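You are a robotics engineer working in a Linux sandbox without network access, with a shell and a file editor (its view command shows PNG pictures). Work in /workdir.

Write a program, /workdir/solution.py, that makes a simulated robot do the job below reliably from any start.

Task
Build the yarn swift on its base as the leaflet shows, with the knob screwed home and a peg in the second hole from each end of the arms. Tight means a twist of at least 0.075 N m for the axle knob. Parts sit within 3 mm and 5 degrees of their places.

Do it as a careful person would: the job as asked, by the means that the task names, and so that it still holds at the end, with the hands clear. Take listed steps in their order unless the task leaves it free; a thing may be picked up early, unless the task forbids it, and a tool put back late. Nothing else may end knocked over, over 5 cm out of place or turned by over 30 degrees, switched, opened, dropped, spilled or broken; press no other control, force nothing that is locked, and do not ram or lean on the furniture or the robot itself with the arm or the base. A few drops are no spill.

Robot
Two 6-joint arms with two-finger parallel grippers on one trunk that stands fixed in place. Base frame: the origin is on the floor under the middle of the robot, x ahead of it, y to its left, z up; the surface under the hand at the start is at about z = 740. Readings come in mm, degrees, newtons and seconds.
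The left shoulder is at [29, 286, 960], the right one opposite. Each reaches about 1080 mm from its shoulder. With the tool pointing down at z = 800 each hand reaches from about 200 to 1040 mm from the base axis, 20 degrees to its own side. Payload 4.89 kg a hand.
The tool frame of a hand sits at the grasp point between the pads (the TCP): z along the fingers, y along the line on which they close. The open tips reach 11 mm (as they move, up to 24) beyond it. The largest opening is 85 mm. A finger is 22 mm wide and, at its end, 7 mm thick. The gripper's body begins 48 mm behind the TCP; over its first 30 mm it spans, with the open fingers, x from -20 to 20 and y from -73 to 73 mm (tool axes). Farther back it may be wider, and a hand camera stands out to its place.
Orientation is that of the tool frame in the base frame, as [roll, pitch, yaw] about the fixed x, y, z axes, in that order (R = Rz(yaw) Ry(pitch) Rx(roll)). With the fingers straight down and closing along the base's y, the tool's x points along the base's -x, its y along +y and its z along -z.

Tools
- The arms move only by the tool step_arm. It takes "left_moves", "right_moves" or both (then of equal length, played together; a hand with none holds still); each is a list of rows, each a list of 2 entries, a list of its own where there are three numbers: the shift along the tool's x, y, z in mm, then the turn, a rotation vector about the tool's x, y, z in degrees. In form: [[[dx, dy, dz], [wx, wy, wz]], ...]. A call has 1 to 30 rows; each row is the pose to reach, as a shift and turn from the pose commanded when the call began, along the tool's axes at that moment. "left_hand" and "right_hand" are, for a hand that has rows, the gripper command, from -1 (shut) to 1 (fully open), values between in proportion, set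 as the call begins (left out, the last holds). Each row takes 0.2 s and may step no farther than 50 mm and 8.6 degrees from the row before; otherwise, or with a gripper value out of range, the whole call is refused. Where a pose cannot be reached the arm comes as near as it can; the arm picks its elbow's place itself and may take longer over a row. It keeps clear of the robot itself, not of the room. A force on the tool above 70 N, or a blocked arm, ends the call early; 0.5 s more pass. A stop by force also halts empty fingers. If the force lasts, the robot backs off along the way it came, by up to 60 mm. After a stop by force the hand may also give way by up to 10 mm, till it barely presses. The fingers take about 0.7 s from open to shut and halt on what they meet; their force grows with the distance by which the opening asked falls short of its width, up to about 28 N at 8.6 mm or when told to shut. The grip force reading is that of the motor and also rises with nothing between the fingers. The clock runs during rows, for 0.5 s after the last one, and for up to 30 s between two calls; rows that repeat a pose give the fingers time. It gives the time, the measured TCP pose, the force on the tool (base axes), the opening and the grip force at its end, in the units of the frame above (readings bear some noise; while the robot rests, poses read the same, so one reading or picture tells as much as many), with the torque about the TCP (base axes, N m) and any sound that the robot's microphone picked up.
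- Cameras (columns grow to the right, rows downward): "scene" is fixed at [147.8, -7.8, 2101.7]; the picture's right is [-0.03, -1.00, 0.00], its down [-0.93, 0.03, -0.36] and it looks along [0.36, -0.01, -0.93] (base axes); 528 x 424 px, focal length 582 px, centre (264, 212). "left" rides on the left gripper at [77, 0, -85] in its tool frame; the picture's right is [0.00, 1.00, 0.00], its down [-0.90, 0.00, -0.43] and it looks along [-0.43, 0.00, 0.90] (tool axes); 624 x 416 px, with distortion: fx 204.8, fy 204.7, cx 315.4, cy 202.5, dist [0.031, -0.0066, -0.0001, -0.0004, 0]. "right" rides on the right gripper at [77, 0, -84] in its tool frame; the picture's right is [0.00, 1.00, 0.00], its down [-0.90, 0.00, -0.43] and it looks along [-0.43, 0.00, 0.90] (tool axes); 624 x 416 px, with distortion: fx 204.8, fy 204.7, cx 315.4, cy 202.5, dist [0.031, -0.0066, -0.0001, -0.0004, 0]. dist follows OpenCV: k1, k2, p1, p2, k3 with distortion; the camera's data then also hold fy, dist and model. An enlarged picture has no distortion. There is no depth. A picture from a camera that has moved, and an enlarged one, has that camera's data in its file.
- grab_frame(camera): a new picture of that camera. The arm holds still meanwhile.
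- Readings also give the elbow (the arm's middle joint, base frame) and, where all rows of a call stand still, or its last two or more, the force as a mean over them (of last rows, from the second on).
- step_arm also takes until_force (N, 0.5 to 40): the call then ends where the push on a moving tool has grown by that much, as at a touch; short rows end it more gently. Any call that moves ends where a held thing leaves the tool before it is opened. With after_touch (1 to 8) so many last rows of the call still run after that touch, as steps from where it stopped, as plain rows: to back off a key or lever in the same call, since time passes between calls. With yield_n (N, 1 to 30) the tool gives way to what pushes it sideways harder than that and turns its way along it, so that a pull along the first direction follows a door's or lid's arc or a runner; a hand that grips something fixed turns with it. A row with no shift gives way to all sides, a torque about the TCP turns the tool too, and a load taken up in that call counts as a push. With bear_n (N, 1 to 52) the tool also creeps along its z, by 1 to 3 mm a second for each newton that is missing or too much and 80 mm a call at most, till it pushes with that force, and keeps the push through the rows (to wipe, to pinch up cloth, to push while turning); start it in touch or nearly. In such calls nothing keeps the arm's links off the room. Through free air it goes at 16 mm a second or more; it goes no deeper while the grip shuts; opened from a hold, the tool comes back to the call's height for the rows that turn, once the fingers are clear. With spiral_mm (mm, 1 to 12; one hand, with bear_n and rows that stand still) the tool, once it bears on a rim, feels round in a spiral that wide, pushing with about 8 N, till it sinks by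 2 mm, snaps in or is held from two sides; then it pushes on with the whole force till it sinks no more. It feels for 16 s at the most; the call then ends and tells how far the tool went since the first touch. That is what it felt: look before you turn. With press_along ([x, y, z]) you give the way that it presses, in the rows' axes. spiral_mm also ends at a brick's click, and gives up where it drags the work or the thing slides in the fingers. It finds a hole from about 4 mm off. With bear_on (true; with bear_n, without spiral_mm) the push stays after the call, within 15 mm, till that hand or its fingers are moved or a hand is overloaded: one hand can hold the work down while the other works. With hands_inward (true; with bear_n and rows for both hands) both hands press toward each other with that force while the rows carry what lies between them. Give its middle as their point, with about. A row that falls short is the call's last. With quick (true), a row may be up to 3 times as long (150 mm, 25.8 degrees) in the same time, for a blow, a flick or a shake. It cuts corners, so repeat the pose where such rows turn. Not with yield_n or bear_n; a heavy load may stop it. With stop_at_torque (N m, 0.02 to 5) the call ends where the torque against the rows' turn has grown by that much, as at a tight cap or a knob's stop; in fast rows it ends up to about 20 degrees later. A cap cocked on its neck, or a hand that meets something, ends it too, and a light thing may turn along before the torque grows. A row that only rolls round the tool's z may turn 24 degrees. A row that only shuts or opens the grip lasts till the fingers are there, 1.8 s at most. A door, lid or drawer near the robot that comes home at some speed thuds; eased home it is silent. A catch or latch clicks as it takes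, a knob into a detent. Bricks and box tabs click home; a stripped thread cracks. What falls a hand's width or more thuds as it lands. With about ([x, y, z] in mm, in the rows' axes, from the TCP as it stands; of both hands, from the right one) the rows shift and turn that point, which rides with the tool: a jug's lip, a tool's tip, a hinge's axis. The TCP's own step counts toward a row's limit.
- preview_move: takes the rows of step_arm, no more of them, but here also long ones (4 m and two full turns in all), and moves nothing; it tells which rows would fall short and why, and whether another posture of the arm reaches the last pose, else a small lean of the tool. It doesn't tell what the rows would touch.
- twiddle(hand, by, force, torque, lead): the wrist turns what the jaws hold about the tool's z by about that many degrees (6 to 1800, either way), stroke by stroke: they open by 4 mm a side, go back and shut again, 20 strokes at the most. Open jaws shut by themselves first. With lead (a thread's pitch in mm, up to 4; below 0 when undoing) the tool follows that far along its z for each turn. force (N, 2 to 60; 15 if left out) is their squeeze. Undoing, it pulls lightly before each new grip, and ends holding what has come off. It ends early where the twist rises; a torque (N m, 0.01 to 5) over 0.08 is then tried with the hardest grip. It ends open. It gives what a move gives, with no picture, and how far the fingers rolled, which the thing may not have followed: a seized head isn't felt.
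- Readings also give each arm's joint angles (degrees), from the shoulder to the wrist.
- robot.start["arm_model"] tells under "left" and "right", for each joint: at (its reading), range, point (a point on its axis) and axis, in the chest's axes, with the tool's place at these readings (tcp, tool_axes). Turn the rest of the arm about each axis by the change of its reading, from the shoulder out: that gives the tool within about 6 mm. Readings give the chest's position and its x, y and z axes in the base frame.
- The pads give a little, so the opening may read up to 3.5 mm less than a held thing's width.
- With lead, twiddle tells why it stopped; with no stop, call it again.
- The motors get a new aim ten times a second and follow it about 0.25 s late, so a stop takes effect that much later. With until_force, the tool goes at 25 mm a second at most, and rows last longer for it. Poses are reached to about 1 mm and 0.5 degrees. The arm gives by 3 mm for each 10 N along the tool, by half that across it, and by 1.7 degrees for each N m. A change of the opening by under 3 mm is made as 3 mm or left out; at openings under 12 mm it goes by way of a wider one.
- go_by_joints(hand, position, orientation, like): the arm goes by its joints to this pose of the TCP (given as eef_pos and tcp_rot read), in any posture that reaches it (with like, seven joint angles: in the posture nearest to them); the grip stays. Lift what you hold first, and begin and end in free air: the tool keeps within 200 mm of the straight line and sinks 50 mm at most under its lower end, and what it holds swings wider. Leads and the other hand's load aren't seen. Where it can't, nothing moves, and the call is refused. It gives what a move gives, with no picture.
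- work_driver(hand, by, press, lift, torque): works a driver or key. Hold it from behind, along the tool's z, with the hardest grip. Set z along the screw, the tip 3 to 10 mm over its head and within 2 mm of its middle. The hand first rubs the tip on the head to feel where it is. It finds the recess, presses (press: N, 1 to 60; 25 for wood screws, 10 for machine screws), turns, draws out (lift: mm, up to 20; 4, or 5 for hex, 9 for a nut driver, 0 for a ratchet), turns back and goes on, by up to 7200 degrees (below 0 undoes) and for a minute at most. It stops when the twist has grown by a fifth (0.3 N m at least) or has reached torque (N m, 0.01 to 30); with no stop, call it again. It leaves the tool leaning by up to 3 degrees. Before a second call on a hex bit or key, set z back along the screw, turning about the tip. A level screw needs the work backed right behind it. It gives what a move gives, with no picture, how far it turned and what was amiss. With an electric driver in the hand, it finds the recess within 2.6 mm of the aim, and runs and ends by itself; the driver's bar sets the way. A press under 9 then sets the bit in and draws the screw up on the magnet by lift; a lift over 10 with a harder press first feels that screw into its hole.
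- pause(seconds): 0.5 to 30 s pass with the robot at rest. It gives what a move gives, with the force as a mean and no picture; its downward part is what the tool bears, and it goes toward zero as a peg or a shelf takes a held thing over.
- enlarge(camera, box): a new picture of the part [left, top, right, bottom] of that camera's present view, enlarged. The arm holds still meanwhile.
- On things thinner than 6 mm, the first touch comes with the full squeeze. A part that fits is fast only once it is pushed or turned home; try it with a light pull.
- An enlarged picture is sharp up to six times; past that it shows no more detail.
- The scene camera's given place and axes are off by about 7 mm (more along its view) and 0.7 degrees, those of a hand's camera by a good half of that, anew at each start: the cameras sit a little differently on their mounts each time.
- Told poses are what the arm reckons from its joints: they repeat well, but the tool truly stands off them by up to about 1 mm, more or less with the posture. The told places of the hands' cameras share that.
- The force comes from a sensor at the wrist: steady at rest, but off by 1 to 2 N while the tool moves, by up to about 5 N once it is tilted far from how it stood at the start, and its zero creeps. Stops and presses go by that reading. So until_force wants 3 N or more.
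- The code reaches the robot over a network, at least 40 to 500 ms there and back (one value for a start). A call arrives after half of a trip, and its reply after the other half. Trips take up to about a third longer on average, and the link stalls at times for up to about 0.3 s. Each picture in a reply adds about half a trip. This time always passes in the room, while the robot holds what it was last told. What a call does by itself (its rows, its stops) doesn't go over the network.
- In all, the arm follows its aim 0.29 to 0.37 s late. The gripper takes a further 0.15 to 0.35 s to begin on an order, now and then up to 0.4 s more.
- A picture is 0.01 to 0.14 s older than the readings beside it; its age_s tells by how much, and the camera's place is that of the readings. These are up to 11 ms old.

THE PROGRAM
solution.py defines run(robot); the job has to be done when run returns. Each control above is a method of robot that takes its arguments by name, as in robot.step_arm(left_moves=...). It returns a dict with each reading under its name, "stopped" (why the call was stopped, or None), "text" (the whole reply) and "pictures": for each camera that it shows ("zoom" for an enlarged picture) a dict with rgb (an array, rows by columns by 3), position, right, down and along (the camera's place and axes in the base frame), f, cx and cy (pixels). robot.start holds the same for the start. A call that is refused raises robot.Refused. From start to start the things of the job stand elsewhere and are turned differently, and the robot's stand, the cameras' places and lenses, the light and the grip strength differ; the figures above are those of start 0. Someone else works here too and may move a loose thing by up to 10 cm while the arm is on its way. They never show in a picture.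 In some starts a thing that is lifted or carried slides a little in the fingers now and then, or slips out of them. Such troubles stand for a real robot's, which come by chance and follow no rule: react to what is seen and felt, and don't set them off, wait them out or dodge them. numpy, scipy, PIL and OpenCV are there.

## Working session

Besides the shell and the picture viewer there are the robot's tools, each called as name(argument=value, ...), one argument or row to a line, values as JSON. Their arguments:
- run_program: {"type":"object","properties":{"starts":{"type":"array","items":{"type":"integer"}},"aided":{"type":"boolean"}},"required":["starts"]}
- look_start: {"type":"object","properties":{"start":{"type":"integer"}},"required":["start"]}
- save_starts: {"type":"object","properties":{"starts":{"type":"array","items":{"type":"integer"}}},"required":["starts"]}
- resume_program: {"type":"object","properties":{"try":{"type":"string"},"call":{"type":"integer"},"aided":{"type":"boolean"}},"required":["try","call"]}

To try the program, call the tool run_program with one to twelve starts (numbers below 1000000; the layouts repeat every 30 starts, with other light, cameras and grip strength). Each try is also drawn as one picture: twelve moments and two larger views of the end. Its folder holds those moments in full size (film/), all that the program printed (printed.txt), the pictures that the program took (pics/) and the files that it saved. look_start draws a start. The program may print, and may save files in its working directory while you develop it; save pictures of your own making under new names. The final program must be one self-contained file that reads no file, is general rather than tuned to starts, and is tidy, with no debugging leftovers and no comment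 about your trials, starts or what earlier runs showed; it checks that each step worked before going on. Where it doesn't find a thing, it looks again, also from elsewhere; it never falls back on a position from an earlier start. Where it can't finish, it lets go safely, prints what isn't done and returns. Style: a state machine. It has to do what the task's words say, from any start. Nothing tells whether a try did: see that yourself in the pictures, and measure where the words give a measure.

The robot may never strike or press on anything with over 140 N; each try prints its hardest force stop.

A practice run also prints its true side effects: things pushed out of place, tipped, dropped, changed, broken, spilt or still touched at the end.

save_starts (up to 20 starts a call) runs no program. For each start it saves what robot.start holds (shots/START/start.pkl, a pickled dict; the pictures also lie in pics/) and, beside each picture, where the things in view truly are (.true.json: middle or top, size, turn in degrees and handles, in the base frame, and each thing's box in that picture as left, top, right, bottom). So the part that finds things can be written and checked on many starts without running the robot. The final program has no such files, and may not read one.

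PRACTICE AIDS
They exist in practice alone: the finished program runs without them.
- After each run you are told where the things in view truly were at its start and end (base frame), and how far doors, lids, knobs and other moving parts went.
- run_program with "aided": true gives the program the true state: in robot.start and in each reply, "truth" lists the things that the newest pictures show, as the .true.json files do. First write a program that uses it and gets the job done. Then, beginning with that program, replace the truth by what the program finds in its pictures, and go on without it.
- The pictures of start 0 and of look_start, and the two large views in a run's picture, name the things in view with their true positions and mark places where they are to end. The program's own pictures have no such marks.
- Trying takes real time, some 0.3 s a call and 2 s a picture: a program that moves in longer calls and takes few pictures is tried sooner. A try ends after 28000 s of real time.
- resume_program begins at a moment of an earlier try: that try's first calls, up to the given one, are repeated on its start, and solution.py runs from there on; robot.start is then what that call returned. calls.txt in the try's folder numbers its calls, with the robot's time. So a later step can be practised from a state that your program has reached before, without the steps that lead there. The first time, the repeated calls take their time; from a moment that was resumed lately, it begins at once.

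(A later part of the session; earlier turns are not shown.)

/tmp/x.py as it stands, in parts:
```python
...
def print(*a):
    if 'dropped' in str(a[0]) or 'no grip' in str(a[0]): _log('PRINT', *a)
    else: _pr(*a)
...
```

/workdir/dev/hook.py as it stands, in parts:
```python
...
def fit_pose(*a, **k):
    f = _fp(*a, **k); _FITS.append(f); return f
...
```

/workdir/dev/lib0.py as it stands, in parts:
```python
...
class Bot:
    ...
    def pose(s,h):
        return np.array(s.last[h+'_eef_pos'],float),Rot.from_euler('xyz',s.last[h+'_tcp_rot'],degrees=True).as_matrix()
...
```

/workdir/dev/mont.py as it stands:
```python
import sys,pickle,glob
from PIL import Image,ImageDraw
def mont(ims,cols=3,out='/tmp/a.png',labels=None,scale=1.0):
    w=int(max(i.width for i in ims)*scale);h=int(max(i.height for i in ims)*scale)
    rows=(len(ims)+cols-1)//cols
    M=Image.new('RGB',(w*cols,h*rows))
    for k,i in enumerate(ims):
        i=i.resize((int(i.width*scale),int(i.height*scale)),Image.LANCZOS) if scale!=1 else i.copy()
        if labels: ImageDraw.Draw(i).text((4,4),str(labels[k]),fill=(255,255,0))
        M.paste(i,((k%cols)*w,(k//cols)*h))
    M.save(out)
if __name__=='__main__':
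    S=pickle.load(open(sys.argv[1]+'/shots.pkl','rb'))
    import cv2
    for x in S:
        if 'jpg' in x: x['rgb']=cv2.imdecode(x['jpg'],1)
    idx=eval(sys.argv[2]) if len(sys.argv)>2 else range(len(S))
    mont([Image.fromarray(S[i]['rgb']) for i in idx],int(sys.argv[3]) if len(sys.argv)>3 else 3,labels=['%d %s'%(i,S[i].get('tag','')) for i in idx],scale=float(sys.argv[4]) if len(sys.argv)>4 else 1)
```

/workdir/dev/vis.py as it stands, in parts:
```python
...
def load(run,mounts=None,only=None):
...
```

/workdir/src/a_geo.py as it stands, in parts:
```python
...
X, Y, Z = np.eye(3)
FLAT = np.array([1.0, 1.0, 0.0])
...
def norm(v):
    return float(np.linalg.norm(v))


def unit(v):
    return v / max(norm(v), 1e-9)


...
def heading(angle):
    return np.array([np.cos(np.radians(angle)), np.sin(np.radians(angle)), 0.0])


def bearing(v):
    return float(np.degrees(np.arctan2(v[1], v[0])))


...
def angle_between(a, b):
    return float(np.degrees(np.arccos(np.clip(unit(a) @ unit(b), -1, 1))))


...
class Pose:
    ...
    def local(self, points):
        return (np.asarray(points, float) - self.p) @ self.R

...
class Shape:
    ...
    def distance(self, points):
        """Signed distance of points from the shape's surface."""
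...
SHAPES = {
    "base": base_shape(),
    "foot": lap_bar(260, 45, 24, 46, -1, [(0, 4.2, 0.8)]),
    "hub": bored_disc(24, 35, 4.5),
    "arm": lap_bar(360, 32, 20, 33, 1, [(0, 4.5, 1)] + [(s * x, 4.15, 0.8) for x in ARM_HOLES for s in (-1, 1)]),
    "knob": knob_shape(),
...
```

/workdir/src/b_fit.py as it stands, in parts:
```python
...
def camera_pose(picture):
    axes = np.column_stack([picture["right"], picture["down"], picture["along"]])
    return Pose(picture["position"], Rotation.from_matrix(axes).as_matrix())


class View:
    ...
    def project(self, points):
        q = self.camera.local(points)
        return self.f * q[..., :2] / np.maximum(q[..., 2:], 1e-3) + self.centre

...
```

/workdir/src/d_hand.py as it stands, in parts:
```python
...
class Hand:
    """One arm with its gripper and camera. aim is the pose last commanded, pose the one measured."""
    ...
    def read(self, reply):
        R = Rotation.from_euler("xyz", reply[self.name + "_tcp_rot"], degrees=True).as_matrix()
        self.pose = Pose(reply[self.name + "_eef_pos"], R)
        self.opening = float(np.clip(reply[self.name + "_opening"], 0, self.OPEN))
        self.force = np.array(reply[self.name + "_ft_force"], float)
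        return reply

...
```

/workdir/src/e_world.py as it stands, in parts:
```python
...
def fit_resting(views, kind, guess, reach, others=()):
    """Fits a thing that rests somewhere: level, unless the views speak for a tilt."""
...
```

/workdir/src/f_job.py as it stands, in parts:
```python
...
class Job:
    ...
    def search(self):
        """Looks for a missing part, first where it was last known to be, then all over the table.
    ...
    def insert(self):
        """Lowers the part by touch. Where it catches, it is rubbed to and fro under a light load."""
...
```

```bash
cd /workdir; sed -n 189,262p runs/020_start47/log.txt | cut -c1-215 | grep -v "choose\|plan "; sed -n 380,420p runs/020_start47/log.txt | cut -c1-200 | grep -v "refit base"
```

```text
[310 686s] == yarn rest 1 inspect right pic 109
[314 694s]   refit rest True s0.73 n376 [0.73, 0.73, 0.72, 0.73, 0.73, 0.73, 0.72, 0.73, 0.73, 0.73] [ 691.36 -427.32  754.42] y0.7 ax[-0.  0.] d [-0.11  0.09 -0.99] T[-0.6 -0.3 -0.6] y86.0 t0
[314 694s] == yarn rest 1 grasp right pic 111
[316 699s]   refit rest True s0.75 n160  [ 691.54 -427.34  754.44] y0.7 ax[-0.1  0.1] d [ 0.19 -0.02  0.02] T[-0.5 -0.3 -0.6] y86.0 t0
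[317 702s]   . step_arm {'until_force': 7} [681.6, -422.8, 774.4] F [-0.4, 0.1, -4.4] T [-0.2, -0.44, 0.02] op 56.4  
[321 707s]   hold s0.79/0.82 [-5.85 -0.18 16.65] d [-11.06  -0.18  -5.57] [-0.07  0.87  0.08] alt [-11.06  -0.18  -5.57] [-0.07  0.87  0.08] T[ 3.7 -2.4 11.4] y86.0 t0
[321 707s] == yarn rest 1 align right pic 113
[321 707s] == yarn rest 1 set_down right pic 113
[323 724s]   . step_arm {'until_force': 4} [674.6, -399.9, 774.5] F [0.3, -0.4, -3.7] T [-0.17, -0.42, 0.06] op 37.2 stopped in row 6 (right hand): the force on the tool changed 
[326 728s] == yarn rest 1 inspect right pic 113
[330 737s]   refit rest True s0.73 n375 [0.19, 0.24, 0.73, 0.73, 0.33, 0.73, 0.73] [ 684.22 -405.24  754.74] y3.0 ax[-0.  0.] d [ -4.56   1.26 -11.58] T[-0.8 -1.2 -0.3] y86.0 t0
[330 737s] == yarn rest 1 grasp right pic 115
[332 742s]   refit rest True s0.75 n160  [ 684.22 -405.32  754.52] y3.0 ax[0.1 0.1] d [ 0.   -0.08 -0.22] T[-0.8 -1.3 -0.5] y86.0 t0
[333 746s]   . step_arm {'until_force': 7} [674.7, -410.0, 775.0] F [-1.5, -0.8, -3.0] T [0.18, -0.47, 0.03] op 56.1  
[337 751s]   hold s0.78/0.78 [ 5.92 -0.41 22.59] d [ 0.14 -0.41  0.13] [ 0.12 -0.02 -0.11] alt [ 0.16 -0.43  0.1 ] [ 0.2  -0.02 -0.17] T[-0.3 -0.3 -0.6] y86.0 t0
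[337 751s] == yarn rest 1 align right pic 117
[341 759s]   refit peg True s0.75 n230  [853.28 -18.52 857.66] y-9.6 ax[-0.2 -0. ] d [ 1.05 -0.53  0.17] T[ 0.3 -0.5 -0.3] y-39.0 t0
[343 760s]   hold s0.75/0.76 [ 5.99 -0.4  22.58] d [ 0.07  0.   -0.  ] [ 0.04  0.03 -0.04] alt [ 0.69 -0.   -0.85] [ 0.06  0.17 -0.07] T[-0.6 -0.5 -1.1] y77.0 t0
[345 764s]   settle x2 goal [842.72 -21.26 944.05] miss [ 0.08 -0.04  0.15] [0.09 0.19 0.04] slack/roll [176.82   1.66]
[345 764s] == yarn rest 1 insert right pic 120
[346 770s]   . step_arm {'until_force': 5} [843.0, -21.8, 855.6] F [-1.0, -0.5, -3.4] T [0.14, -0.52, 0.03] op 38.1 stopped in row 26 (right hand): the force on the tool change ['the right forearm leant on something
[347 776s]   . step_arm {'bear_n': 4, 'press_along': [0.6709068129644321, -0.0003419352157282281, 0.7415415911452411]} [842.7, -21.1, 855.4] F [-3.1, -3.0, 3.9] T [0.19, -0.58, -0.06] op 38.1  ['the right forearm le
[348 777s]   . step_arm {'until_force': 5} [842.9, -21.2, 855.2] F [-2.2, -2.3, -3.6] T [0.12, -0.39, 0.04] op 38.1 stopped in row 4 (right hand): the force on the tool changed ['the right forearm leant on something
[349 783s]   . step_arm {'bear_n': 4, 'press_along': [0.670905517584786, -0.0067981303339648465, 0.741511680217009]} [842.7, -20.0, 854.7] F [-1.2, -2.3, 5.1] T [0.27, -0.55, 0.01] op 38.1  ['the right forearm leant
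[350 784s]   . step_arm {'until_force': 5} [842.8, -20.5, 853.8] F [-0.8, -0.6, -4.0] T [0.16, -0.46, 0.04] op 38.1 stopped in row 3 (right hand): the force on the tool changed ['the right forearm leant on something
[351 790s]   . step_arm {'bear_n': 4, 'press_along': [0.6644106259904395, -0.002955694885064481, 0.7473618828510977]} [842.4, -19.9, 854.4] F [-0.1, -0.2, 3.5] T [0.22, -0.5, 0.02] op 38.1  ['the right forearm leant
[352 791s]   . step_arm {'until_force': 5} [842.3, -20.3, 854.0] F [-0.9, -0.8, -3.2] T [0.07, -0.5, -0.03] op 38.1 stopped in row 3 (right hand): the force on the tool changed ['the right forearm leant on something
[352 791s] PRINT yarn rest 1: the part catches 9 mm over its seat
[352 791s] == yarn rest 1 recover right pic 120
[353 793s]   . pause {'seconds': 1.5} [841.8, -20.8, 853.8] F [-0.4, -0.7, -3.8] T [0.16, -0.44, 0.07] op 38.1  ['hardest press of base, trunk or arm so far: 32 N']
[354 798s]   . step_arm {} [842.1, -20.3, 955.1] F [-1.2, -0.6, -3.5] T [0.15, -0.48, 0.03] op 38.1  ['hardest press of base, trunk or arm so far: 32 N']
[354 798s] == yarn rest 1 align right pic 120
[355 800s]   . step_arm {} [829.7, 22.7, 959.6] F [-0.7, -0.9, -3.7] T [0.17, -0.45, 0.07] op 38.1  ['hardest press of base, trunk or arm so far: 32 N']
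[357 802s]   . step_arm {} [855.6, -64.3, 960.3] F [-1.4, -0.3, -3.9] T [0.12, -0.53, -0.02] op 38.1  ['hardest press of base, trunk or arm so far: 32 N']
[358 802s]   refit peg True s0.77 n230  [853.9  -17.23 858.02] y-9.6 ax[ 0.  -0.2] d [0.63 1.29 0.36] T[-0.1 -1.2 -1. ] y-40.0 t0
[359 803s]   . step_arm {} [843.9, -20.6, 955.1] F [-1.3, -0.8, -3.8] T [0.2, -0.54, 0.03] op 38.1  ['hardest press of base, trunk or arm so far: 32 N']
[360 803s]   hold s0.57/0.75 [ 5.85 -0.35 22.14] d [-0.14  0.05 -0.45] [-0.59 -2.66  0.48] alt [-0.14  0.05 -0.45] [-0.59 -2.66  0.48] T[-0.4 -1.3 -1. ] y83.0 t3
[361 805s]   . step_arm {} [845.1, -20.1, 944.4] F [-1.0, -0.2, -2.9] T [0.09, -0.38, -0.02] op 38.1  ['hardest press of base, trunk or arm so far: 32 N']
[362 807s]   . step_arm {} [844.7, -20.9, 944.1] F [-1.1, -0.5, -3.1] T [0.13, -0.41, 0.02] op 38.1  ['hardest press of base, trunk or arm so far: 32 N']
[362 807s]   settle x2 goal [844.9  -20.67 944.1 ] miss [-0.2  -0.23  0.  ] [-0.24 -0.08 -0.24] slack/roll [170.06  -3.91]
[362 807s] == yarn rest 1 insert right pic 123
[363 813s]   . step_arm {'until_force': 5} [845.1, -20.8, 841.4] F [-0.6, -0.6, 1.1] T [0.13, -0.36, 0.05] op 38.1  ['hardest press of base, trunk or arm so far: 32 N']
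[363 813s] == yarn rest 1 release right pic 123
[364 815s]   . step_arm {'right_hand': 0.27294117647058824} [845.1, -20.9, 841.7] F [-0.7, -0.4, -2.6] T [0.1, -0.35, 0.03] op 53.6  ['hardest press of base, trunk or arm so far: 32 N']
[365 816s]   . pause {'seconds': 0.5} [845.1, -20.9, 841.8] F [-1.1, -0.5, -2.6] T [0.12, -0.4, 0.01] op 53.6  ['hardest press of base, trunk or arm so far: 32 N']
[366 818s]   . step_arm {} [818.3, -30.5, 873.2] F [-0.7, -0.5, -3.2] T [0.14, -0.4, 0.01] op 53.6  ['hardest press of base, trunk or arm so far: 32 N']
[366 818s] == yarn rest 1 check right pic 123
[367 824s]   . step_arm {} [796.6, -76.7, 890.5] F [-0.8, -0.1, -1.5] T [0.02, -0.2, -0.02] op 53.6  ['hardest press of base, trunk or arm so far: 32 N']
[369 826s]   . step_arm {} [885.6, -49.4, 920.6] F [-0.3, -0.3, -1.4] T [0.05, -0.12, -0.01] op 53.6  ['hardest press of base, trunk or arm so far: 32 N']
[370 826s]   refit rest True s0.69 n287 [0.68, 0.69] [855.23 -17.49 824.93] y-12.4 ax[-0.  0.] d [ 1.33 -0.39  0.65] T[ 0.2 -0.5 -1.1] y85.0 t0
[370 826s] == yarn rest 2 inspect right pic 125
[371 834s]   . step_arm {} [728.2, -382.1, 841.7] F [-0.1, 0.7, 0.0] T [-0.1, -0.03, -0.03] op 53.6  ['hardest press of base, trunk or arm so far: 32 N']
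[373 836s]   . step_arm {} [630.5, -373.1, 842.1] F [-0.3, 0.5, -0.5] T [-0.06, -0.05, -0.01] op 53.6  ['hardest press of base, trunk or arm so far: 32 N']
[374 836s]   refit rest True s0.74 n376 [0.72, 0.74, 0.72, 0.74, 0.72, 0.74, 0.72, 0.74, 0.72, 0.74] [ 682.34 -342.38  754.83] y1.6 ax[-0.  0.] d [-0.1   0.28  0.12] T[-0.7 -0.4 -0.2] y-9.0 t0
[374 836s] == yarn rest 2 grasp right pic 127
[375 843s]   . step_arm {'right_hand': 0.3176470588235294} [714.3, -367.2, 808.8] F [-2.1, 1.6, 1.7] T [-0.27, -0.35, -0.05] op 56.7  ['hardest press of base, trunk or arm so far: 32 N']
[376 843s]   refit rest True s0.61 n171  [ 682.54 -342.73  754.73] y1.6 ax[-0.  0.] d [ 0.19 -0.35 -0.1 ] T[-0.5 -0.7 -0.3] y-9.0 t0
[377 846s]   . step_arm {'until_force': 7} [690.9, -349.5, 774.9] F [-1.7, 2.0, 2.0] T [-0.33, -0.35, 0.01] op 56.7  ['hardest press of base, trunk or arm so far: 32 N']
[378 847s]   . step_arm {'right_hand': -1.0} [690.9, -349.6, 775.0] F [-1.9, 1.7, 2.5] T [-0.29, -0.37, -0.01] op 38.1  ['hardest press of base, trunk or arm so far: 32 N']
[379 848s]   . pause {'seconds': 0.5} [690.9, -349.6, 775.0] F [-2.0, 1.7, 2.4] T [-0.28, -0.36, -0.03] op 38.1  ['hardest press of base, trunk or arm so far: 32 N']
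[380 851s]   . step_arm {} [690.8, -349.3, 825.3] F [-1.9, 1.9, 1.9] T [-0.31, -0.36, -0.01] op 38.1  ['hardest press of base, trunk or arm so far: 32 N']
[381 851s]   hold s0.77/0.77 [-5.55 -0.33 22.4 ] d [ 0.05 -0.33  0.12] [-0.01 -0.   -0.01] alt [-0.08 -0.31  0.54] [-0.06  1.53 -0.06] T[-0.1 -0.8 -0.7] y-9.0 t0
[381 851s] == yarn rest 2 align right pic 129
[382 854s]   . step_arm {} [781.2, -265.3, 959.8] F [-2.3, 0.7, 0.6] T [-0.16, -0.31, -0.21] op 38.1  ['hardest press of base, trunk or arm so far: 32 N']
[384 856s]   . step_arm {} [889.2, -225.8, 959.2] F [-2.8, 0.7, 0.9] T [-0.19, -0.37, -0.26] op 38.1  ['hardest press of base, trunk or arm so far: 32 N']
[385 856s]   refit peg True s0.76 n164  [ 836.1  -199.63  857.88] y-1.1 ax[-0.1  0.1] d [3.12 3.63 0.33] T[ 0.1 -0.6 -0.1] y-62.0 t0
[386 858s]   . step_arm {} [839.1, -210.4, 954.9] F [-2.0, 1.0, 0.9] T [-0.22, -0.29, -0.18] op 38.1  ['hardest press of base, trunk or arm so far: 32 N']
[387 858s]   hold s0.75/0.77 [-5.55 -0.32 22.4 ] d [-0.    0.01 -0.01] [-0.01  0.01 -0.01] alt [ 0.11  0.01 -0.37] [-0.07 -1.45 -0.06] T[-0.3 -0.2 -1. ] y-45.0 t0
[488 1053s] == last look choose right pic 168
[488 1053s] == last look remeasure right pic 168
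[489 1058s]   . step_arm {} [766.4, -171.0, 1009.9] F [-0.5, 0.5, -0.2] T [-0.07, -0.09, -0.03] op 53.6  ['hardest press of base, trunk or arm so far: 32 N']
[491 1060s]   . step_arm {} [731.0, -32.7, 1010.0] F [-0.4, 0.7, -0.2] T [-0.09, -0.07, -0.03] op 53.6  ['hardest press of base, trunk or arm so far: 32 N']
[492 1060s]   refit arm True s0.56 n652 [0.56, 0.56, 0.56, 0.56] [753.26 -99.36 809.46] y-141.0 ax[-0.1  0.2]v d [0.19 0.55 0.83] T[ 0.3 -0.4  0.5] y-141.0 t180
[492 1060s]   refit arm True s0.56 n653  [753.28 -99.34 809.52] y-141.0 ax[-0.1  0.2]v d [0.02 0.02 0.06] T[ 0.3 -0.3  0.5] y-141.0 t180
[492 1060s]   refit arm True s0.57 n793 [0.57, 0.57, 0.57, 0.57] [753.34 -99.65 808.44] y129.0 ax[0.  0.3] d [-0.05  0.54 -0.37] T[ 0.3 -0.7 -0.6] y-141.0 t180
[492 1060s]   refit arm True s0.57 n797  [753.36 -99.65 808.38] y129.0 ax[-0.   0.3] d [ 0.02 -0.   -0.07] T[ 0.4 -0.7 -0.6] y-141.0 t180
[492 1060s] == last look review right pic 170
[492 1060s] == last look turn_arms right pic 170
[493 1067s]   . step_arm {'right_hand': 0.17647058823529416} [784.5, -74.3, 872.1] F [-0.3, 0.3, 0.1] T [-0.04, -0.05, -0.03] op 50.5  ['hardest press of base, trunk or arm so far: 32 N']
[494 1067s]   refit arm True s0.58 n145  [753.65 -99.58 809.58] y-141.1 ax[-0.2  0.2]v d [ 0.39 -0.23  0.06] T[-0.4 -0.6  0.6] y-51.0 t0
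[495 1070s]   . step_arm {'until_force': 7} [785.5, -75.0, 826.7] F [-0.4, 0.7, 0.1] T [-0.09, -0.07, -0.02] op 50.5  ['hardest press of base, trunk or arm so far: 32 N']
[496 1072s]   . step_arm {'right_hand': -1.0} [785.3, -74.7, 827.0] F [-0.5, 1.0, 0.3] T [-0.11, -0.08, -0.02] op 31.9  ['hardest press of base, trunk or arm so far: 32 N']
[497 1073s]   . pause {'seconds': 0.5} [785.3, -74.7, 827.0] F [-0.6, 0.8, 0.1] T [-0.09, -0.08, -0.03] op 31.9  ['hardest press of base, trunk or arm so far: 32 N']
[498 1075s]   . step_arm {'until_force': 8} [786.3, -75.7, 826.8] F [-1.0, 1.4, 0.1] T [-0.07, -0.03, -0.04] op 31.9  ['hardest press of base, trunk or arm so far: 32 N']
[499 1076s]   . step_arm {'right_hand': 0.12705882352941167} [786.3, -75.7, 826.8] F [-0.3, 0.6, -0.2] T [-0.07, -0.03, -0.02] op 48.4  ['hardest press of base, trunk or arm so far: 32 N']
[500 1078s]   . pause {'seconds': 0.5} [786.3, -75.7, 826.8] F [-0.5, 0.8, 0.0] T [-0.11, -0.07, -0.01] op 48.4  ['hardest press of base, trunk or arm so far: 32 N']
[501 1080s]   . step_arm {} [785.7, -76.0, 871.8] F [0.0, 0.8, -0.1] T [-0.1, -0.01, -0.03] op 48.4  ['hardest press of base, trunk or arm so far: 32 N']
[501 1080s] == last look remeasure right pic 171
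[502 1082s]   . step_arm {} [730.7, -31.7, 1009.1] F [-0.2, 0.8, 0.0] T [-0.1, 0.0, -0.03] op 48.4  ['hardest press of base, trunk or arm so far: 32 N']
[504 1084s]   . step_arm {} [767.1, -169.5, 1009.7] F [-0.3, 0.7, -0.3] T [-0.08, -0.06, -0.02] op 48.4  ['hardest press of base, trunk or arm so far: 32 N']
[505 1084s]   refit arm True s0.55 n643 [0.55, 0.55, 0.55, 0.55] [754.44 -99.71 809.71] y-141.8 ax[-0.3  0.2]v d [ 0.84 -0.25 -0.08] T[ 0.4 -0.7  0.7] y-51.0 t0
[505 1084s]   refit arm True s0.56 n636  [754.48 -99.7  809.63] y-141.8 ax[-0.3  0.1]v d [ 0.04  0.01 -0.08] T[ 0.5 -0.7  0.6] y-51.0 t0
[505 1084s]   refit arm True s0.56 n787 [0.56, 0.56, 0.56, 0.56] [ 754.   -100.05  808.52] y128.9 ax[0.1 0.3] d [ 0.7  -0.54 -0.07] T[ 0.  -1.1 -0.5] y-51.0 t0
[505 1084s]   refit arm True s0.57 n795  [ 753.99 -100.03  808.48] y128.9 ax[0.1 0.3] d [-0.01  0.02 -0.04] T[-0.  -1.  -0.5] y-51.0 t0
[505 1084s] == last look review right pic 173
[505 1084s] == last look turn_arms right pic 173
[506 1091s]   . step_arm {'right_hand': 0.17647058823529416} [785.6, -73.5, 871.7] F [0.1, -0.1, -0.2] T [0.01, 0.0, -0.02] op 51.1  ['hardest press of base, trunk or arm so far: 32 N']
[507 1091s]   refit arm True s0.60 n148  [ 755.01 -100.32  809.64] y-141.9 ax[-0.3  0.1]v d [ 0.54 -0.66  0.01] T[ 0.  -1.3  0.6] y-142.0 t180
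[508 1094s]   . step_arm {'until_force': 7} [787.4, -75.9, 826.2] F [-0.1, 0.3, 0.0] T [-0.05, -0.03, -0.01] op 51.1  ['hardest press of base, trunk or arm so far: 32 N']
[509 1097s]   . step_arm {'right_hand': -1.0} [786.4, -74.7, 826.6] F [-2.1, 2.5, -0.1] T [-0.06, 0.03, -0.16] op 31.9  ['hardest press of base, trunk or arm so far: 32 N']
[510 1098s]   . pause {'seconds': 0.5} [786.4, -74.7, 826.6] F [-1.8, 2.6, 0.6] T [-0.07, 0.05, -0.13] op 31.9  ['hardest press of base, trunk or arm so far: 32 N']
[511 1099s]   . step_arm {'until_force': 8} [787.5, -75.7, 826.4] F [-2.4, 2.0, 0.7] T [-0.04, -0.02, -0.12] op 31.9  ['hardest press of base, trunk or arm so far: 32 N']
[512 1101s]   . step_arm {'right_hand': 0.12705882352941167} [788.2, -76.4, 826.6] F [-0.3, 0.6, -0.4] T [-0.09, -0.05, -0.04] op 48.4  ['hardest press of base, trunk or arm so far: 32 N']
[513 1102s]   . pause {'seconds': 0.5} [788.2, -76.4, 826.6] F [-0.2, 0.6, -0.7] T [-0.07, -0.03, -0.03] op 48.4  ['hardest press of base, trunk or arm so far: 32 N']
[514 1104s]   . step_arm {} [787.3, -77.2, 872.0] F [0.3, 0.6, -0.5] T [-0.07, 0.03, -0.04] op 48.4  ['hardest press of base, trunk or arm so far: 32 N']
```

```bash
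cd /workdir; grep -n -B8 -A14 "no grip" runs/020_start43/log.txt | cut -c1-200 | head -40; sed -n 91,104p runs/020_start43/log.txt | cut -c1-200
```

```text
245-[403 1015s]   . step_arm {'until_force': 5} [862.6, -9.8, 839.9] F [0.5, 0.5, 1.8] T [-0.09, 0.1, -0.06] op 37.5  
246-[403 1015s] == yarn rest 3 release right pic 135
247-[406 1020s] == yarn rest 3 check right pic 135
248-[410 1028s]   refit rest True s0.77 n286 [0.77, 0.77] [871.81  -7.23 823.5 ] y-3.0 ax[0. 0.] d [-1.29  1.14 -1.06] T[-0.2  0.8 -2.5] y90.0 t0
249-[410 1028s] == yarn rest 4 choose right pic 137
250-[410 1028s] == yarn rest 4 inspect right pic 137
251-[414 1038s]   refit rest True s0.78 n320 [0.77, 0.78, 0.77, 0.77, 0.77, 0.77, 0.77, 0.77, 0.77, 0.78] [ 804.01 -177.56  752.72] y-4.6 ax[0. 0.] d [-0.39  1.11  0.  ] T[-1.   0.4 -2.3] y-86.0 t0
252-[414 1038s] == yarn rest 4 choose right pic 139
253:[414 1038s] PRINT yarn rest 4: no grip takes the part to its place
254-[414 1038s] == yarn rest 4 recover right pic 139
255-[418 1076s] == yarn rest 4 remeasure right pic 139
256-[422 1084s]   refit base True s0.64 n234 [0.64, 0.19, 0.16, 0.26] [801.91 100.51 747.97] y78.9 ax[-0.  -0.1] d [-0.66 -0.41 -2.59] T[ 0.9  0.5 -4. ] y-101.0 t0
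257-[422 1084s]   refit base True s0.64 n244  [802.21 100.66 747.36] y78.9 ax[-0.  -0.2] d [ 0.3   0.15 -0.61] T[ 1.2  0.7 -4.6] y-101.0 t0
258-[422 1084s]   refit arm True s0.65 n729 [0.65, 0.65, 0.65, 0.65] [800.47  99.36 806.42] y-147.2 ax[0.1 0. ]v d [0.29 1.01 3.61] T[-0.5 -0.6 -2.6] y33.0 t180
259-[422 1084s]   refit arm True s0.66 n723  [800.45  99.35 806.54] y-147.2 ax[0.1 0. ]v d [-0.02 -0.01  0.12] T[-0.6 -0.6 -2.5] y33.0 t180
260-[422 1084s]   refit arm True s0.64 n810 [0.64, 0.64, 0.64, 0.64] [801.16  99.94 806.33] y122.8 ax[ 0.1 -0. ] d [ 0.47 -0.47  2.27] T[ 0.2 -0.1 -2.7] y33.0 t180
261-[422 1084s]   refit arm True s0.64 n812  [801.1   99.91 806.42] y122.8 ax[ 0.1 -0. ] d [-0.06 -0.04  0.09] T[ 0.1 -0.1 -2.6] y33.0 t180
262-[422 1084s] == yarn rest 4 choose right pic 141
263-[422 1084s] == yarn rest 4 inspect right pic 141
264-[426 1097s]   refit rest True s0.77 n350 [0.76, 0.76, 0.76, 0.76, 0.76, 0.76, 0.76, 0.76, 0.76, 0.77] [ 803.28 -178.66  752.8 ] y-7.4 ax[-0.  0.] d [-0.73 -1.09  0.08] T[-1.7 -0.7 -2.2] y-86.0 t0
265-[426 1097s]   plan right rest [ 803.28 -178.66  752.8 ] y-7.4 ax[-0.  0.] grip 3
266-[426 1097s] == yarn rest 4 grasp right pic 143
267-[428 1103s]   refit rest True s0.80 n158  [ 804.29 -178.74  752.52] y-7.4 ax[-0.  -0.1] d [ 1.01 -0.09 -0.28] T[-0.7 -0.7 -2.5] y-86.0 t0
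[167 364s] == knob choose left pic 59
[168 370s] == knob inspect right pic 59
[172 376s]   refit knob True s0.78 n210 [0.78, 0.78, 0.77, 0.78, 0.78, 0.78, 0.78, 0.77, 0.78, 0.77] [ 656.77 -310.01  755.66] y-4.6 ax[-0.  0.] d [ 0.61 -1.38  0.71] T[-1.2 -1.  -2.3] y-176.0 t0
[172 376s]   plan left knob [715.9  -97.03 756.81] y0.0 ax[0. 0.] grip 0
[172 376s]   plan right knob [ 656.77 -310.01  755.66] y-4.6 ax[-0.  0.] grip 0
[172 376s] == knob grasp right pic 61
[174 381s]   refit knob True s0.82 n99  [ 656.69 -309.29  755.63] y-4.6 ax[-0.1  0.1] d [-0.08  0.72 -0.03] T[-1.3 -0.3 -2.4] y-176.0 t0
[175 385s]   . step_arm {'until_force': 7} [656.3, -309.3, 774.8] F [0.6, -0.3, 0.3] T [0.03, 0.07, 0.01] op 50.4  
[179 391s]   hold s0.81/0.83 [-0.41 -0.39 19.58] d [-0.02 -0.39  0.21] [ 0.02 -0.17  0.  ] alt [-0.88 -0.43  1.17] [ 0.05 -1.21 -0.  ] T[-1.9 -0.5 -3. ] y-176.0 t0
[179 391s] == knob set_down right pic 63
[181 399s]   . step_arm {'until_force': 4} [715.7, -97.2, 774.4] F [0.4, 0.8, 0.9] T [0.0, 0.03, 0.02] op 31.2 stopped in row 9 (right hand): the force on the tool changed 
[184 404s] == knob choose right pic 63
[185 409s] == knob inspect left pic 63
[189 417s]   refit knob True s0.78 n210 [0.77, 0.77, 0.76, 0.78, 0.77, 0.77, 0.78, 0.77, 0.56] [717.48 -94.46 750.  ] y59.4 ax[ 0. -0.] d [ 1.25  2.66 -4.82] T[0.5 0.5 0. ] y-112.0 t0
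```

```bash
cd /workdir; for d in runs/020_* runs/019_* runs/017_*; do echo -n "${d:5} "; python - $d <<'E'
import re,sys,numpy as np
L=open(sys.argv[1]+'/log.txt').read().split('\n'); hand=None; Z={'left':[],'right':[]}; c=[]
for l in L:
    m=re.search(r'== .* (left|right) pic',l)
    if m: hand=m.group(1); st=l
    if 'calibrate' in l: c.append(re.search(r'\[ *[\d.-]+ +[\d.-]+ +([\d.]+) *\] y',l).group(1))
    m=re.search(r'refit (foot|arm|hub|knob|rest) True.*T\[ *(\S+) +(\S+) +([^\] ]+) *\]',l)
    if m and ' inspect ' in st: Z[hand].append(float(m.group(4)))
print(c,{k:(round(float(np.median(v)),1),round(float(np.std(v)),1)) for k,v in Z.items() if v})
E
done; grep -h "leant\|hardest" runs/020_*/log.txt | grep -o "\['.*" | sort | uniq -c; python - <<'E'
import pickle
S=pickle.load(open('/workdir/shots/3/start.pkl','rb')); print(S['arm_model']['right'])
E
```

```text
020_start31 ['750.83', '751.11'] {'left': (-0.3, 0.3), 'right': (-0.4, 0.3)}
020_start33 ['751.17', '752.26'] {'left': (0.0, 0.4), 'right': (1.0, 0.4)}
020_start35 ['751.55', '751.26'] {'left': (0.9, 0.5), 'right': (0.1, 0.3)}
020_start38 ['751.03', '751.58'] {'left': (-0.8, 0.3), 'right': (0.0, 0.3)}
020_start39 ['750.82', '751.52'] {'left': (-0.6, 0.8), 'right': (0.1, 0.3)}
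020_start42 ['751.49', '752.36'] {'left': (-0.1, 0.2), 'right': (1.0, 0.2)}
020_start43 ['750.81', '748.88'] {'left': (-0.8, 0.4), 'right': (-2.3, 0.4)}
020_start44 ['749.6', '751.42'] {'left': (-2.0, 0.4), 'right': (0.1, 0.2)}
020_start46 ['751.31', '751.21'] {'left': (0.2, 0.7), 'right': (-0.3, 0.3)}
020_start47 ['751.25', '750.89'] {'left': (0.0, 0.3), 'right': (-0.2, 0.4)}
020_start48 ['751.48', '751.08'] {'left': (0.3, 0.5), 'right': (0.2, 0.2)}
020_start49 ['751.29', '752.06'] {'left': (-0.3, 0.4), 'right': (0.6, 0.3)}
019_start10 ['750.77', '751.32'] {'left': (-22.8, 10.6), 'right': (0.2, 0.0)}
019_start11 ['750.89', '751.38'] {'left': (-0.3, 0.6), 'right': (0.2, 0.2)}
019_start12 ['751.05', '752.05'] {'left': (-0.8, 0.0), 'right': (-1.9, 0.8)}
019_start14 ['750.07', '751.57'] {'left': (-1.9, 0.0)}
019_start8 ['751.08', '751.8'] {'left': (-0.8, 0.2), 'right': (1.0, 0.3)}
019_start9 ['751.14', '751.84'] {'left': (-2.5, 1.6)}
017_start0 ['751.01', '750.88'] {'left': (-0.4, 0.3), 'right': (-0.3, 0.4)}
017_start2 ['750.13', '750.69'] {'left': (-1.0, 0.4), 'right': (-0.1, 0.3)}
017_start3 ['751.21', '751.84'] {'left': (-0.2, 0.5), 'right': (0.6, 0.3)}
017_start4 ['751.38', '751.58'] {'left': (-0.3, 0.0), 'right': (0.9, 0.0)}
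017_start6 ['750.9', '750.97'] {'left': (-0.2, 0.5), 'right': (-0.3, 0.2)}
017_start7 ['751.26', '751.45'] {'left': (-0.7, 0.3), 'right': (0.2, 0.2)}
    121 ['hardest press of base, trunk or arm so far: 32 N']
      1 ['the right forearm leant on something, up to 14 N']
      3 ['the right forearm leant on something, up to 15 N']
      2 ['the right forearm leant on something, up to 22 N', 'hardest press of base, trunk or arm so far: 32 N']
      1 ['the right forearm leant on something, up to 23 N']
      1 ['the right forearm leant on something, up to 24 N']
      1 ['the right forearm leant on something, up to 27 N', 'hardest press of base, trunk or arm so far: 32 N']
      1 ['the right forearm leant on something, up to 32 N', 'hardest press of base, trunk or arm so far: 32 N']
      1 ['the right forearm leant on something, up to 33 N', 'hardest press of base, trunk or arm so far: 32 N']
      1 ['the right forearm leant on something, up to 7 N']
      2 ['the right forearm leant on something, up to 9 N']
{'at': [-11.36, 16.03, 0.0, 92.16, 108.18, 90.02, -11.39], 'range': [[-170.0, 170.0], [-95.0, 112.0], [0.0, 0.0], [2.0, 164.0], [-66.0, 273.0], [-170.0, 170.0], [-175.0, 175.0]], 'point': [[60.0, -420.0, 0.0], [87.2, -284.7, 0.0], [87.2, -284.7, 0.0], [176.4, -436.2, 408.5], [541.5, -509.6, 286.1], [566.6, -385.1, 286.1], [664.6, -404.8, 186.1]], 'axis': [[0.0, 0.0, 1.0], [0.1969, 0.9804, 0.0], [0.0, 0.0, 0.0], [0.1969, 0.9804, 0.0], [-0.1969, -0.9804, 0.0], [-0.9804, 0.1969, 0.0002], [-0.0002, -0.0003, -1.0]], 'slides': [False, False, False, False, False, False, False], 'tcp': [664.6, -404.8, 44.0], 'tool_axes': [[-1.0, -0.0006, 0.0002], [-0.0006, 1.0, -0.0003], [-0.0002, -0.0003, -1.0]]}
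```

```bash
cd /workdir; cat > dev/t12.py <<'E'
exec(open('dev/vis.py').read())
from multiprocessing import Pool
N = {'cross foot':'foot','swift hub':'hub','swift arm':'arm','skein peg':'peg','yarn rest':'rest','axle knob':'knob','swift base':'base'}
def one(a):
    run,h=a; cv2.setNumThreads(1)
    S=pickle.load(open('runs/%s/shots.pkl'%run,'rb'))
    sv=[i for i,s in enumerate(S) if 'survey' in s['tag'] and s['hand']==h][-7:-2]
    ins=[i for i,s in enumerate(S) if 'inspect' in s['tag'] and s['hand']==h and not s['tag'].startswith('peg')][:8]
    del S
    V,_=load(run+'/../'+run,only=sv+ins); out=run+' '+h
    b=[x for x in V[ins[0]].s['world'] if x[0]=='base'][0]
    for z,sz in ((751.3,3),(752,0.01),(751.3,0.01)):
        m=Pose(); vs=[V[i] for i in sv]
        for i in sv+ins: V[i].mount=m
        g=Pose([b[1][0],b[1][1],z],b[2])
        f=fit_pose(vs,SHAPES['base'],g,[12,12,sz,0.3,0.3,5],14,calibrate=True)
        E=[]
        for i in ins[::2]:
            if V[i+1] is None: continue
            kind=[k for n,k in (('foot','foot'),('hub','hub'),('arm','arm'),('knob','knob'),('rest','rest')) if n in V[i].tag][0]
            c=[x for x in V[i+1].s['world'] if x[0]==kind]; x=min(c,key=lambda x:norm(V[i].project(x[1])-V[i].size/2))
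            ff=fit_resting([V[i],V[i+1]],kind,Pose(x[1],x[2]),4)
            T=[t['centre'] for t in V[i].truth if N.get(t['name'])==kind]
            e=min((ff.pose.p-t for t in T),key=norm)
            if norm(e)<6: E.append(e)
        out+=' | s%.2f z%.1f %s'%(f.score,f.pose.p[2],np.round(np.mean(E,axis=0),1))
    return out
with Pool(2) as p:
    for r in p.imap(one,[(r,h) for r in sys.argv[1:] for h in('left','right')]): print(r)
E
python dev/t12.py 020_start43 020_start44 020_start33 020_start42 019_start14 2>&1 | cut -c1-200 | tail -14
```

```text
    b=[x for x in V[ins[0]].s['world'] if x[0]=='base'][0]
                    ~~~^^^
IndexError: list index out of range
"""

The above exception was the direct cause of the following exception:

Traceback (most recent call last):
  File "/workdir/dev/t12.py", line 29, in <module>
    for r in p.imap(one,[(r,h) for r in sys.argv[1:] for h in('left','right')]): print(r)
             ~~~~~~^^^^^^^^^^^^^^^^^^^^^^^^^^^^^^^^^^^^^^^^^^^^^^^^^^^^^^^^^^^^
IndexError: list index out of range
```

```bash
cd /workdir; python dev/t12.py 020_start43 020_start44 020_start33 020_start42 2>&1 | cut -c1-200 | tail -14
```

```text
020_start43 left | s0.65 z750.8 [ 0.7  0.9 -0.9] | s0.63 z752.0 [0.9 0.9 0.2] | s0.65 z751.3 [ 0.8  0.9 -0.4]
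020_start43 right | s0.65 z748.9 [-0.9 -0.2 -2.6] | s0.63 z752.0 [-0.8 -0.2  0.9] | s0.64 z751.3 [-0.8 -0.2  0.1]
020_start44 left | s0.66 z749.8 [-1.8 -0.7 -1.9] | s0.65 z752.0 [-1.7 -0.8  0.4] | s0.66 z751.3 [-1.7 -0.8 -0.3]
020_start44 right | s0.67 z751.4 [ 0.1 -0.2  0.2] | s0.67 z752.0 [ 0.2 -0.1  0.7] | s0.67 z751.3 [ 0.1 -0.2  0.1]
020_start33 left | s0.65 z751.2 [-0.3  1.3 -0.3] | s0.64 z752.0 [-0.2  1.2  0.5] | s0.65 z751.3 [-0.3  1.3 -0.2]
020_start33 right | s0.68 z752.3 [ 0.2 -0.4  1. ] | s0.67 z752.0 [ 0.1 -0.3  0.8] | s0.66 z751.3 [-0.1 -0.3  0.2]
020_start42 left | s0.57 z751.5 [-0.3  0.4 -0.1] | s0.57 z752.0 [-0.2  0.3  0.5] | s0.57 z751.3 [-0.3  0.4 -0.2]
020_start42 right | s0.65 z752.4 [ 0.3 -1.1  1.1] | s0.65 z752.0 [ 0.2 -1.1  0.7] | s0.63 z751.3 [ 0.1 -1.1  0. ]
```

```bash
cd /workdir; python - <<'E'
import pickle,cv2,sys
sys.path.insert(0,'dev')
from mont import mont
from PIL import Image
ims=[];lab=[]
for r in (31,38,43):
    S=pickle.load(open('runs/020_start%d/shots.pkl'%r,'rb'))
    for i in (0,):
        ims.append(Image.fromarray(cv2.imdecode(S[i]['jpg'],1)));lab.append('%d:%d'%(r,i))
for s in (1,8,13):
    S=pickle.load(open('shots/%d/start.pkl'%s,'rb')); ims.append(Image.fromarray(S['pictures']['scene']['rgb']).crop((100,40,420,254)).resize((624,416),Image.LANCZOS)); lab.append(s)
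mont(ims,3,labels=lab,scale=0.8)
E
```

```text
(no output)
```

View /tmp/a.png

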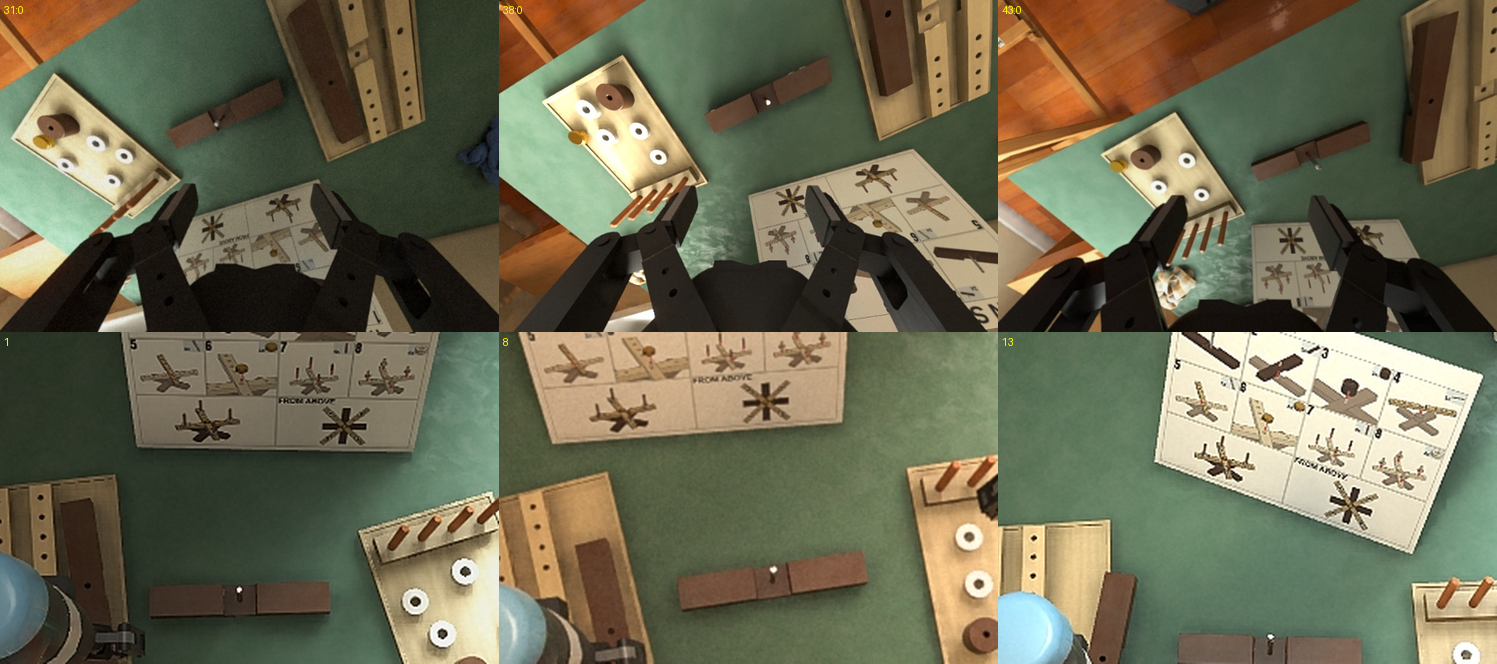

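```bash
cd /workdir; cat > /tmp/l.py <<'E'
exec(open('dev/vis.py').read())
import json
for s in range(0,20,1):
    S=pickle.load(open('shots/%d/start.pkl'%s,'rb')); p=S['pictures']['scene']; rgb=p['rgb'].astype(float); cam=camera_pose(p)
    T=json.load(open(glob.glob('shots/%d/pics/*scene.true.json'%s)[0])); T=T if isinstance(T,list) else T['things']
    b=[t for t in T if t['name']=='swift base']
    if not b: continue
    b=np.array(b[0]['centre'])
    m=((rgb[...,0]>0.93*rgb[...,1])&(rgb[...,2]>0.72*rgb[...,0])&(rgb.mean(2)>70)).astype(np.uint8)
    m=cv2.morphologyEx(m,cv2.MORPH_OPEN,np.ones((2,2)))
    q=cam.local(b*FLAT+[330,0,800]); u=p['f']*q[:2]/q[2]+[p['cx'],p['cy']]
    cs=[c for c in cv2.findContours(m,cv2.RETR_EXTERNAL,cv2.CHAIN_APPROX_SIMPLE)[0] if cv2.pointPolygonTest(c,tuple(map(float,u)),False)>0]
    if not cs: print(s,'none'); continue
    h=cv2.convexHull(cs[0]); a=cv2.approxPolyDP(h,6,True)[:,0]
    if len(a)!=4: print(s,len(a)); continue
    a=a[np.argsort(-a[:,1])]; lo=a[:2][np.argsort(a[:2,0])]; hi=a[2:][np.argsort(a[2:,0])]
    ray=lambda u: cam.R@np.array([(u[0]+.5-p['cx'])/p['f'],(u[1]+.5-p['cy'])/p['f'],1])
    P=[cam.p+ray(u)*(742-cam.p[2])/ray(u)[2] for u in lo]; e=unit(P[0]-P[1]); out=[]
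    for Pi,u in zip(P,hi):
        r=ray(u); t=((Pi-cam.p)@e)/(r@e); d=cam.p+t*r-Pi; out.append((round(norm(d)),round(90-angle_between(d,Z))))
    print(s,'mid',np.round((P[0]+P[1])/2-b)[:2],'w',round(norm(P[0]-P[1])),'yaw',round(bearing(e)-90),out,hi[:,1])
E
python /tmp/l.py
```

```text
0 mid [175. -70.] w 417 yaw 1 [(287, 51), (305, 61)] [50 41]
1 mid [249. -51.] w 417 yaw -2 [(277, 61), (282, 61)] [0 0]
2 mid [234. -65.] w 417 yaw -1 [(306, 63), (617, 79)] [15  0]
3 6
4 6
5 mid [232. -12.] w 422 yaw -11 [(302, 60), (304, 61)] [ 6 93]
6 5
7 5
8 none
9 mid [202. -30.] w 412 yaw -18 [(280, 51), (298, 60)] [117  27]
10 5
11 6
12 6
13 mid [234. -11.] w 424 yaw -20 [(303, 59), (304, 61)] [ 4 69]
15 mid [223.  34.] w 418 yaw 2 [(298, 60), (295, 57)] [ 5 45]
16 mid [196. -56.] w 425 yaw 4 [(306, 63), (302, 60)] [21 27]
17 5
18 5
19 5
```

```bash
cd /workdir; grep -n "leant" runs/020_*/log.txt | cut -c1-120 | head -14; cat > /tmp/l.py <<'E'
exec(open('dev/vis.py').read())
class R: start=pickle.load(open('shots/3/start.pkl','rb'))
V,_=load('020_start47/../020_start47',only=[119,122])
h=Hand(R,'right')
for v,p in ((V[119],[843.0,-21.8,855.6]),(V[122],[845.1,-20.8,841.4])):
    z=v.tool.axis; p=np.array(p); w=p-242*z; d=w-h.shoulder
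    pan=bearing(d)+h.side*np.degrees(np.arcsin(134/norm(d[:2]))); across=heading(pan+90); ahead=unit(np.cross(z,across))
    print(z,w,ahead,across)
    A=np.array([w-t*ahead for t in np.linspace(0,120,7)]); B=np.array([w-100*ahead+h.side*s*across for s in np.linspace(0,140,8)])
    for k,pp,RR in v.s['world']:
        if k=='peg': print(pp,SHAPES[k].distance(Pose(pp,RR).local(A)).round(),SHAPES[k].distance(Pose(pp,RR).local(B)).round())
E
python /tmp/l.py
```

```text
runs/020_start31/log.txt:189:[313 711s]   . step_arm {'until_force': 5} [745.7, 26.9, 850.4] F [1.6, -2.2, -0.6] T [0.23
runs/020_start31/log.txt:190:[314 716s]   . step_arm {'bear_n': 4, 'press_along': [0.6691124715898937, 0.002860996340489
runs/020_start31/log.txt:191:[315 718s]   . step_arm {'until_force': 5} [745.5, 26.4, 847.4] F [1.8, -1.8, -1.1] T [0.19
runs/020_start35/log.txt:187:[315 757s]   . step_arm {'until_force': 5} [789.0, 81.7, 848.3] F [1.3, -0.1, 4.0] T [-0.29
runs/020_start35/log.txt:189:[317 764s]   . step_arm {'until_force': 5} [788.2, 83.0, 848.7] F [1.6, 0.6, 5.4] T [-0.32,
runs/020_start39/log.txt:183:[305 717s]   . step_arm {'until_force': 5} [734.6, 138.4, 846.8] F [0.3, -1.2, 2.7] T [0.03
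runs/020_start39/log.txt:185:[307 725s]   . step_arm {'until_force': 5} [733.6, 139.7, 846.3] F [0.9, -0.5, 2.6] T [-0.0
runs/020_start47/log.txt:213:[346 770s]   . step_arm {'until_force': 5} [843.0, -21.8, 855.6] F [-1.0, -0.5, -3.4] T [0.
runs/020_start47/log.txt:214:[347 776s]   . step_arm {'bear_n': 4, 'press_along': [0.6709068129644321, -0.00034193521572
runs/020_start47/log.txt:215:[348 777s]   . step_arm {'until_force': 5} [842.9, -21.2, 855.2] F [-2.2, -2.3, -3.6] T [0.
runs/020_start47/log.txt:216:[349 783s]   . step_arm {'bear_n': 4, 'press_along': [0.670905517584786, -0.006798130333964
runs/020_start47/log.txt:217:[350 784s]   . step_arm {'until_force': 5} [842.8, -20.5, 853.8] F [-0.8, -0.6, -4.0] T [0.
runs/020_start47/log.txt:218:[351 790s]   . step_arm {'bear_n': 4, 'press_along': [0.6644106259904395, -0.00295569488506
runs/020_start47/log.txt:219:[352 791s]   . step_arm {'until_force': 5} [842.3, -20.3, 854.0] F [-0.9, -0.8, -3.2] T [0.
[ 0.64  0.2  -0.74] [ 687.89  -68.99 1035.26] [0.7  0.24 0.67] [-0.32  0.95  0.  ]
[ 651.45 -182.51  857.58] [167. 151. 137. 124. 114. 106. 101.] [106.  89.  75.  63.  56.  55.  58.  67.]
[672.24   1.6  857.57] [139. 129. 121. 117. 115. 117. 122.] [117. 130. 144. 159. 176. 193. 210. 228.]
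[ 832.51 -203.63  857.55] [227. 227. 229. 232. 236. 242. 250.] [242. 229. 216. 205. 195. 187. 180. 175.]
[853.28 -18.52 857.66] [207. 212. 219. 227. 236. 247. 259.] [247. 247. 249. 253. 258. 264. 272. 281.]
[ 0.62  0.26 -0.75] [ 696.22  -83.02 1021.76] [0.71 0.22 0.67] [-0.3   0.96  0.  ]
[ 651.83 -182.97  857.58] [150. 134. 119. 106.  95.  87.  84.] [87. 71. 56. 45. 42. 43. 53. 67.]
[671.78   1.23 857.57] [136. 127. 120. 116. 116. 118. 124.] [118. 133. 149. 166. 183. 201. 219. 238.]
[ 832.98 -203.26  857.55] [207. 208. 210. 215. 220. 228. 237.] [228. 215. 203. 193. 185. 178. 173. 170.]
[853.9  -17.23 858.02] [197. 203. 211. 220. 231. 242. 255.] [242. 245. 248. 253. 260. 268. 277. 287.]
```

```bash
cd /workdir; cat > /tmp/l.py <<'E'
exec(open('dev/vis.py').read())
import re
class R: start=pickle.load(open('shots/3/start.pkl','rb'))
H={n:Hand(R,n) for n in('left','right')}
for run in sorted(glob.glob('runs/020_*')):
    L=open(run+'/log.txt').read().split('\n'); S=pickle.load(open(run+'/shots.pkl','rb')); out=[]
    for i,l in enumerate(L):
        m=re.search(r'== (yarn rest \d) insert (\w+) pic (\d+)',l)
        if m:
            s=S[int(m.group(3))-1]; h=H[m.group(2)]; p=np.array(eval(re.search(r'\} (\[.*?\])',L[i+1]).group(1))); z=s['pose'][1][:,2]
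            w=p-242*z; d=w-h.shoulder
            pan=bearing(d)+h.side*np.degrees(np.arcsin(134/norm(d[:2]))); across=heading(pan+90); ahead=unit(np.cross(z,across))
            B=np.array([w-100*ahead+h.side*t*across for t in np.linspace(0,140,15)])
            D=np.array([SHAPES[k].distance(Pose(pp,RR).local(B)) for k,pp,RR in s['world'] if k=='peg']).min(0)
            if D.min()<85: out.append('%.0f@%d%s'%(D.min(),10*D.argmin(),' LEANT' if 'leant' in L[i+1] else ''))
    print(run,out)
E
python /tmp/l.py
```

```text
runs/020_start31 ['57@110 LEANT']
runs/020_start33 ['42@80']
runs/020_start35 ['54@10 LEANT']
runs/020_start38 []
runs/020_start39 ['46@90 LEANT']
runs/020_start42 []
runs/020_start43 ['67@50']
runs/020_start44 ['56@20']
runs/020_start46 ['50@80']
runs/020_start47 ['55@100 LEANT', '42@80']
runs/020_start48 ['43@60']
runs/020_start49 []
```

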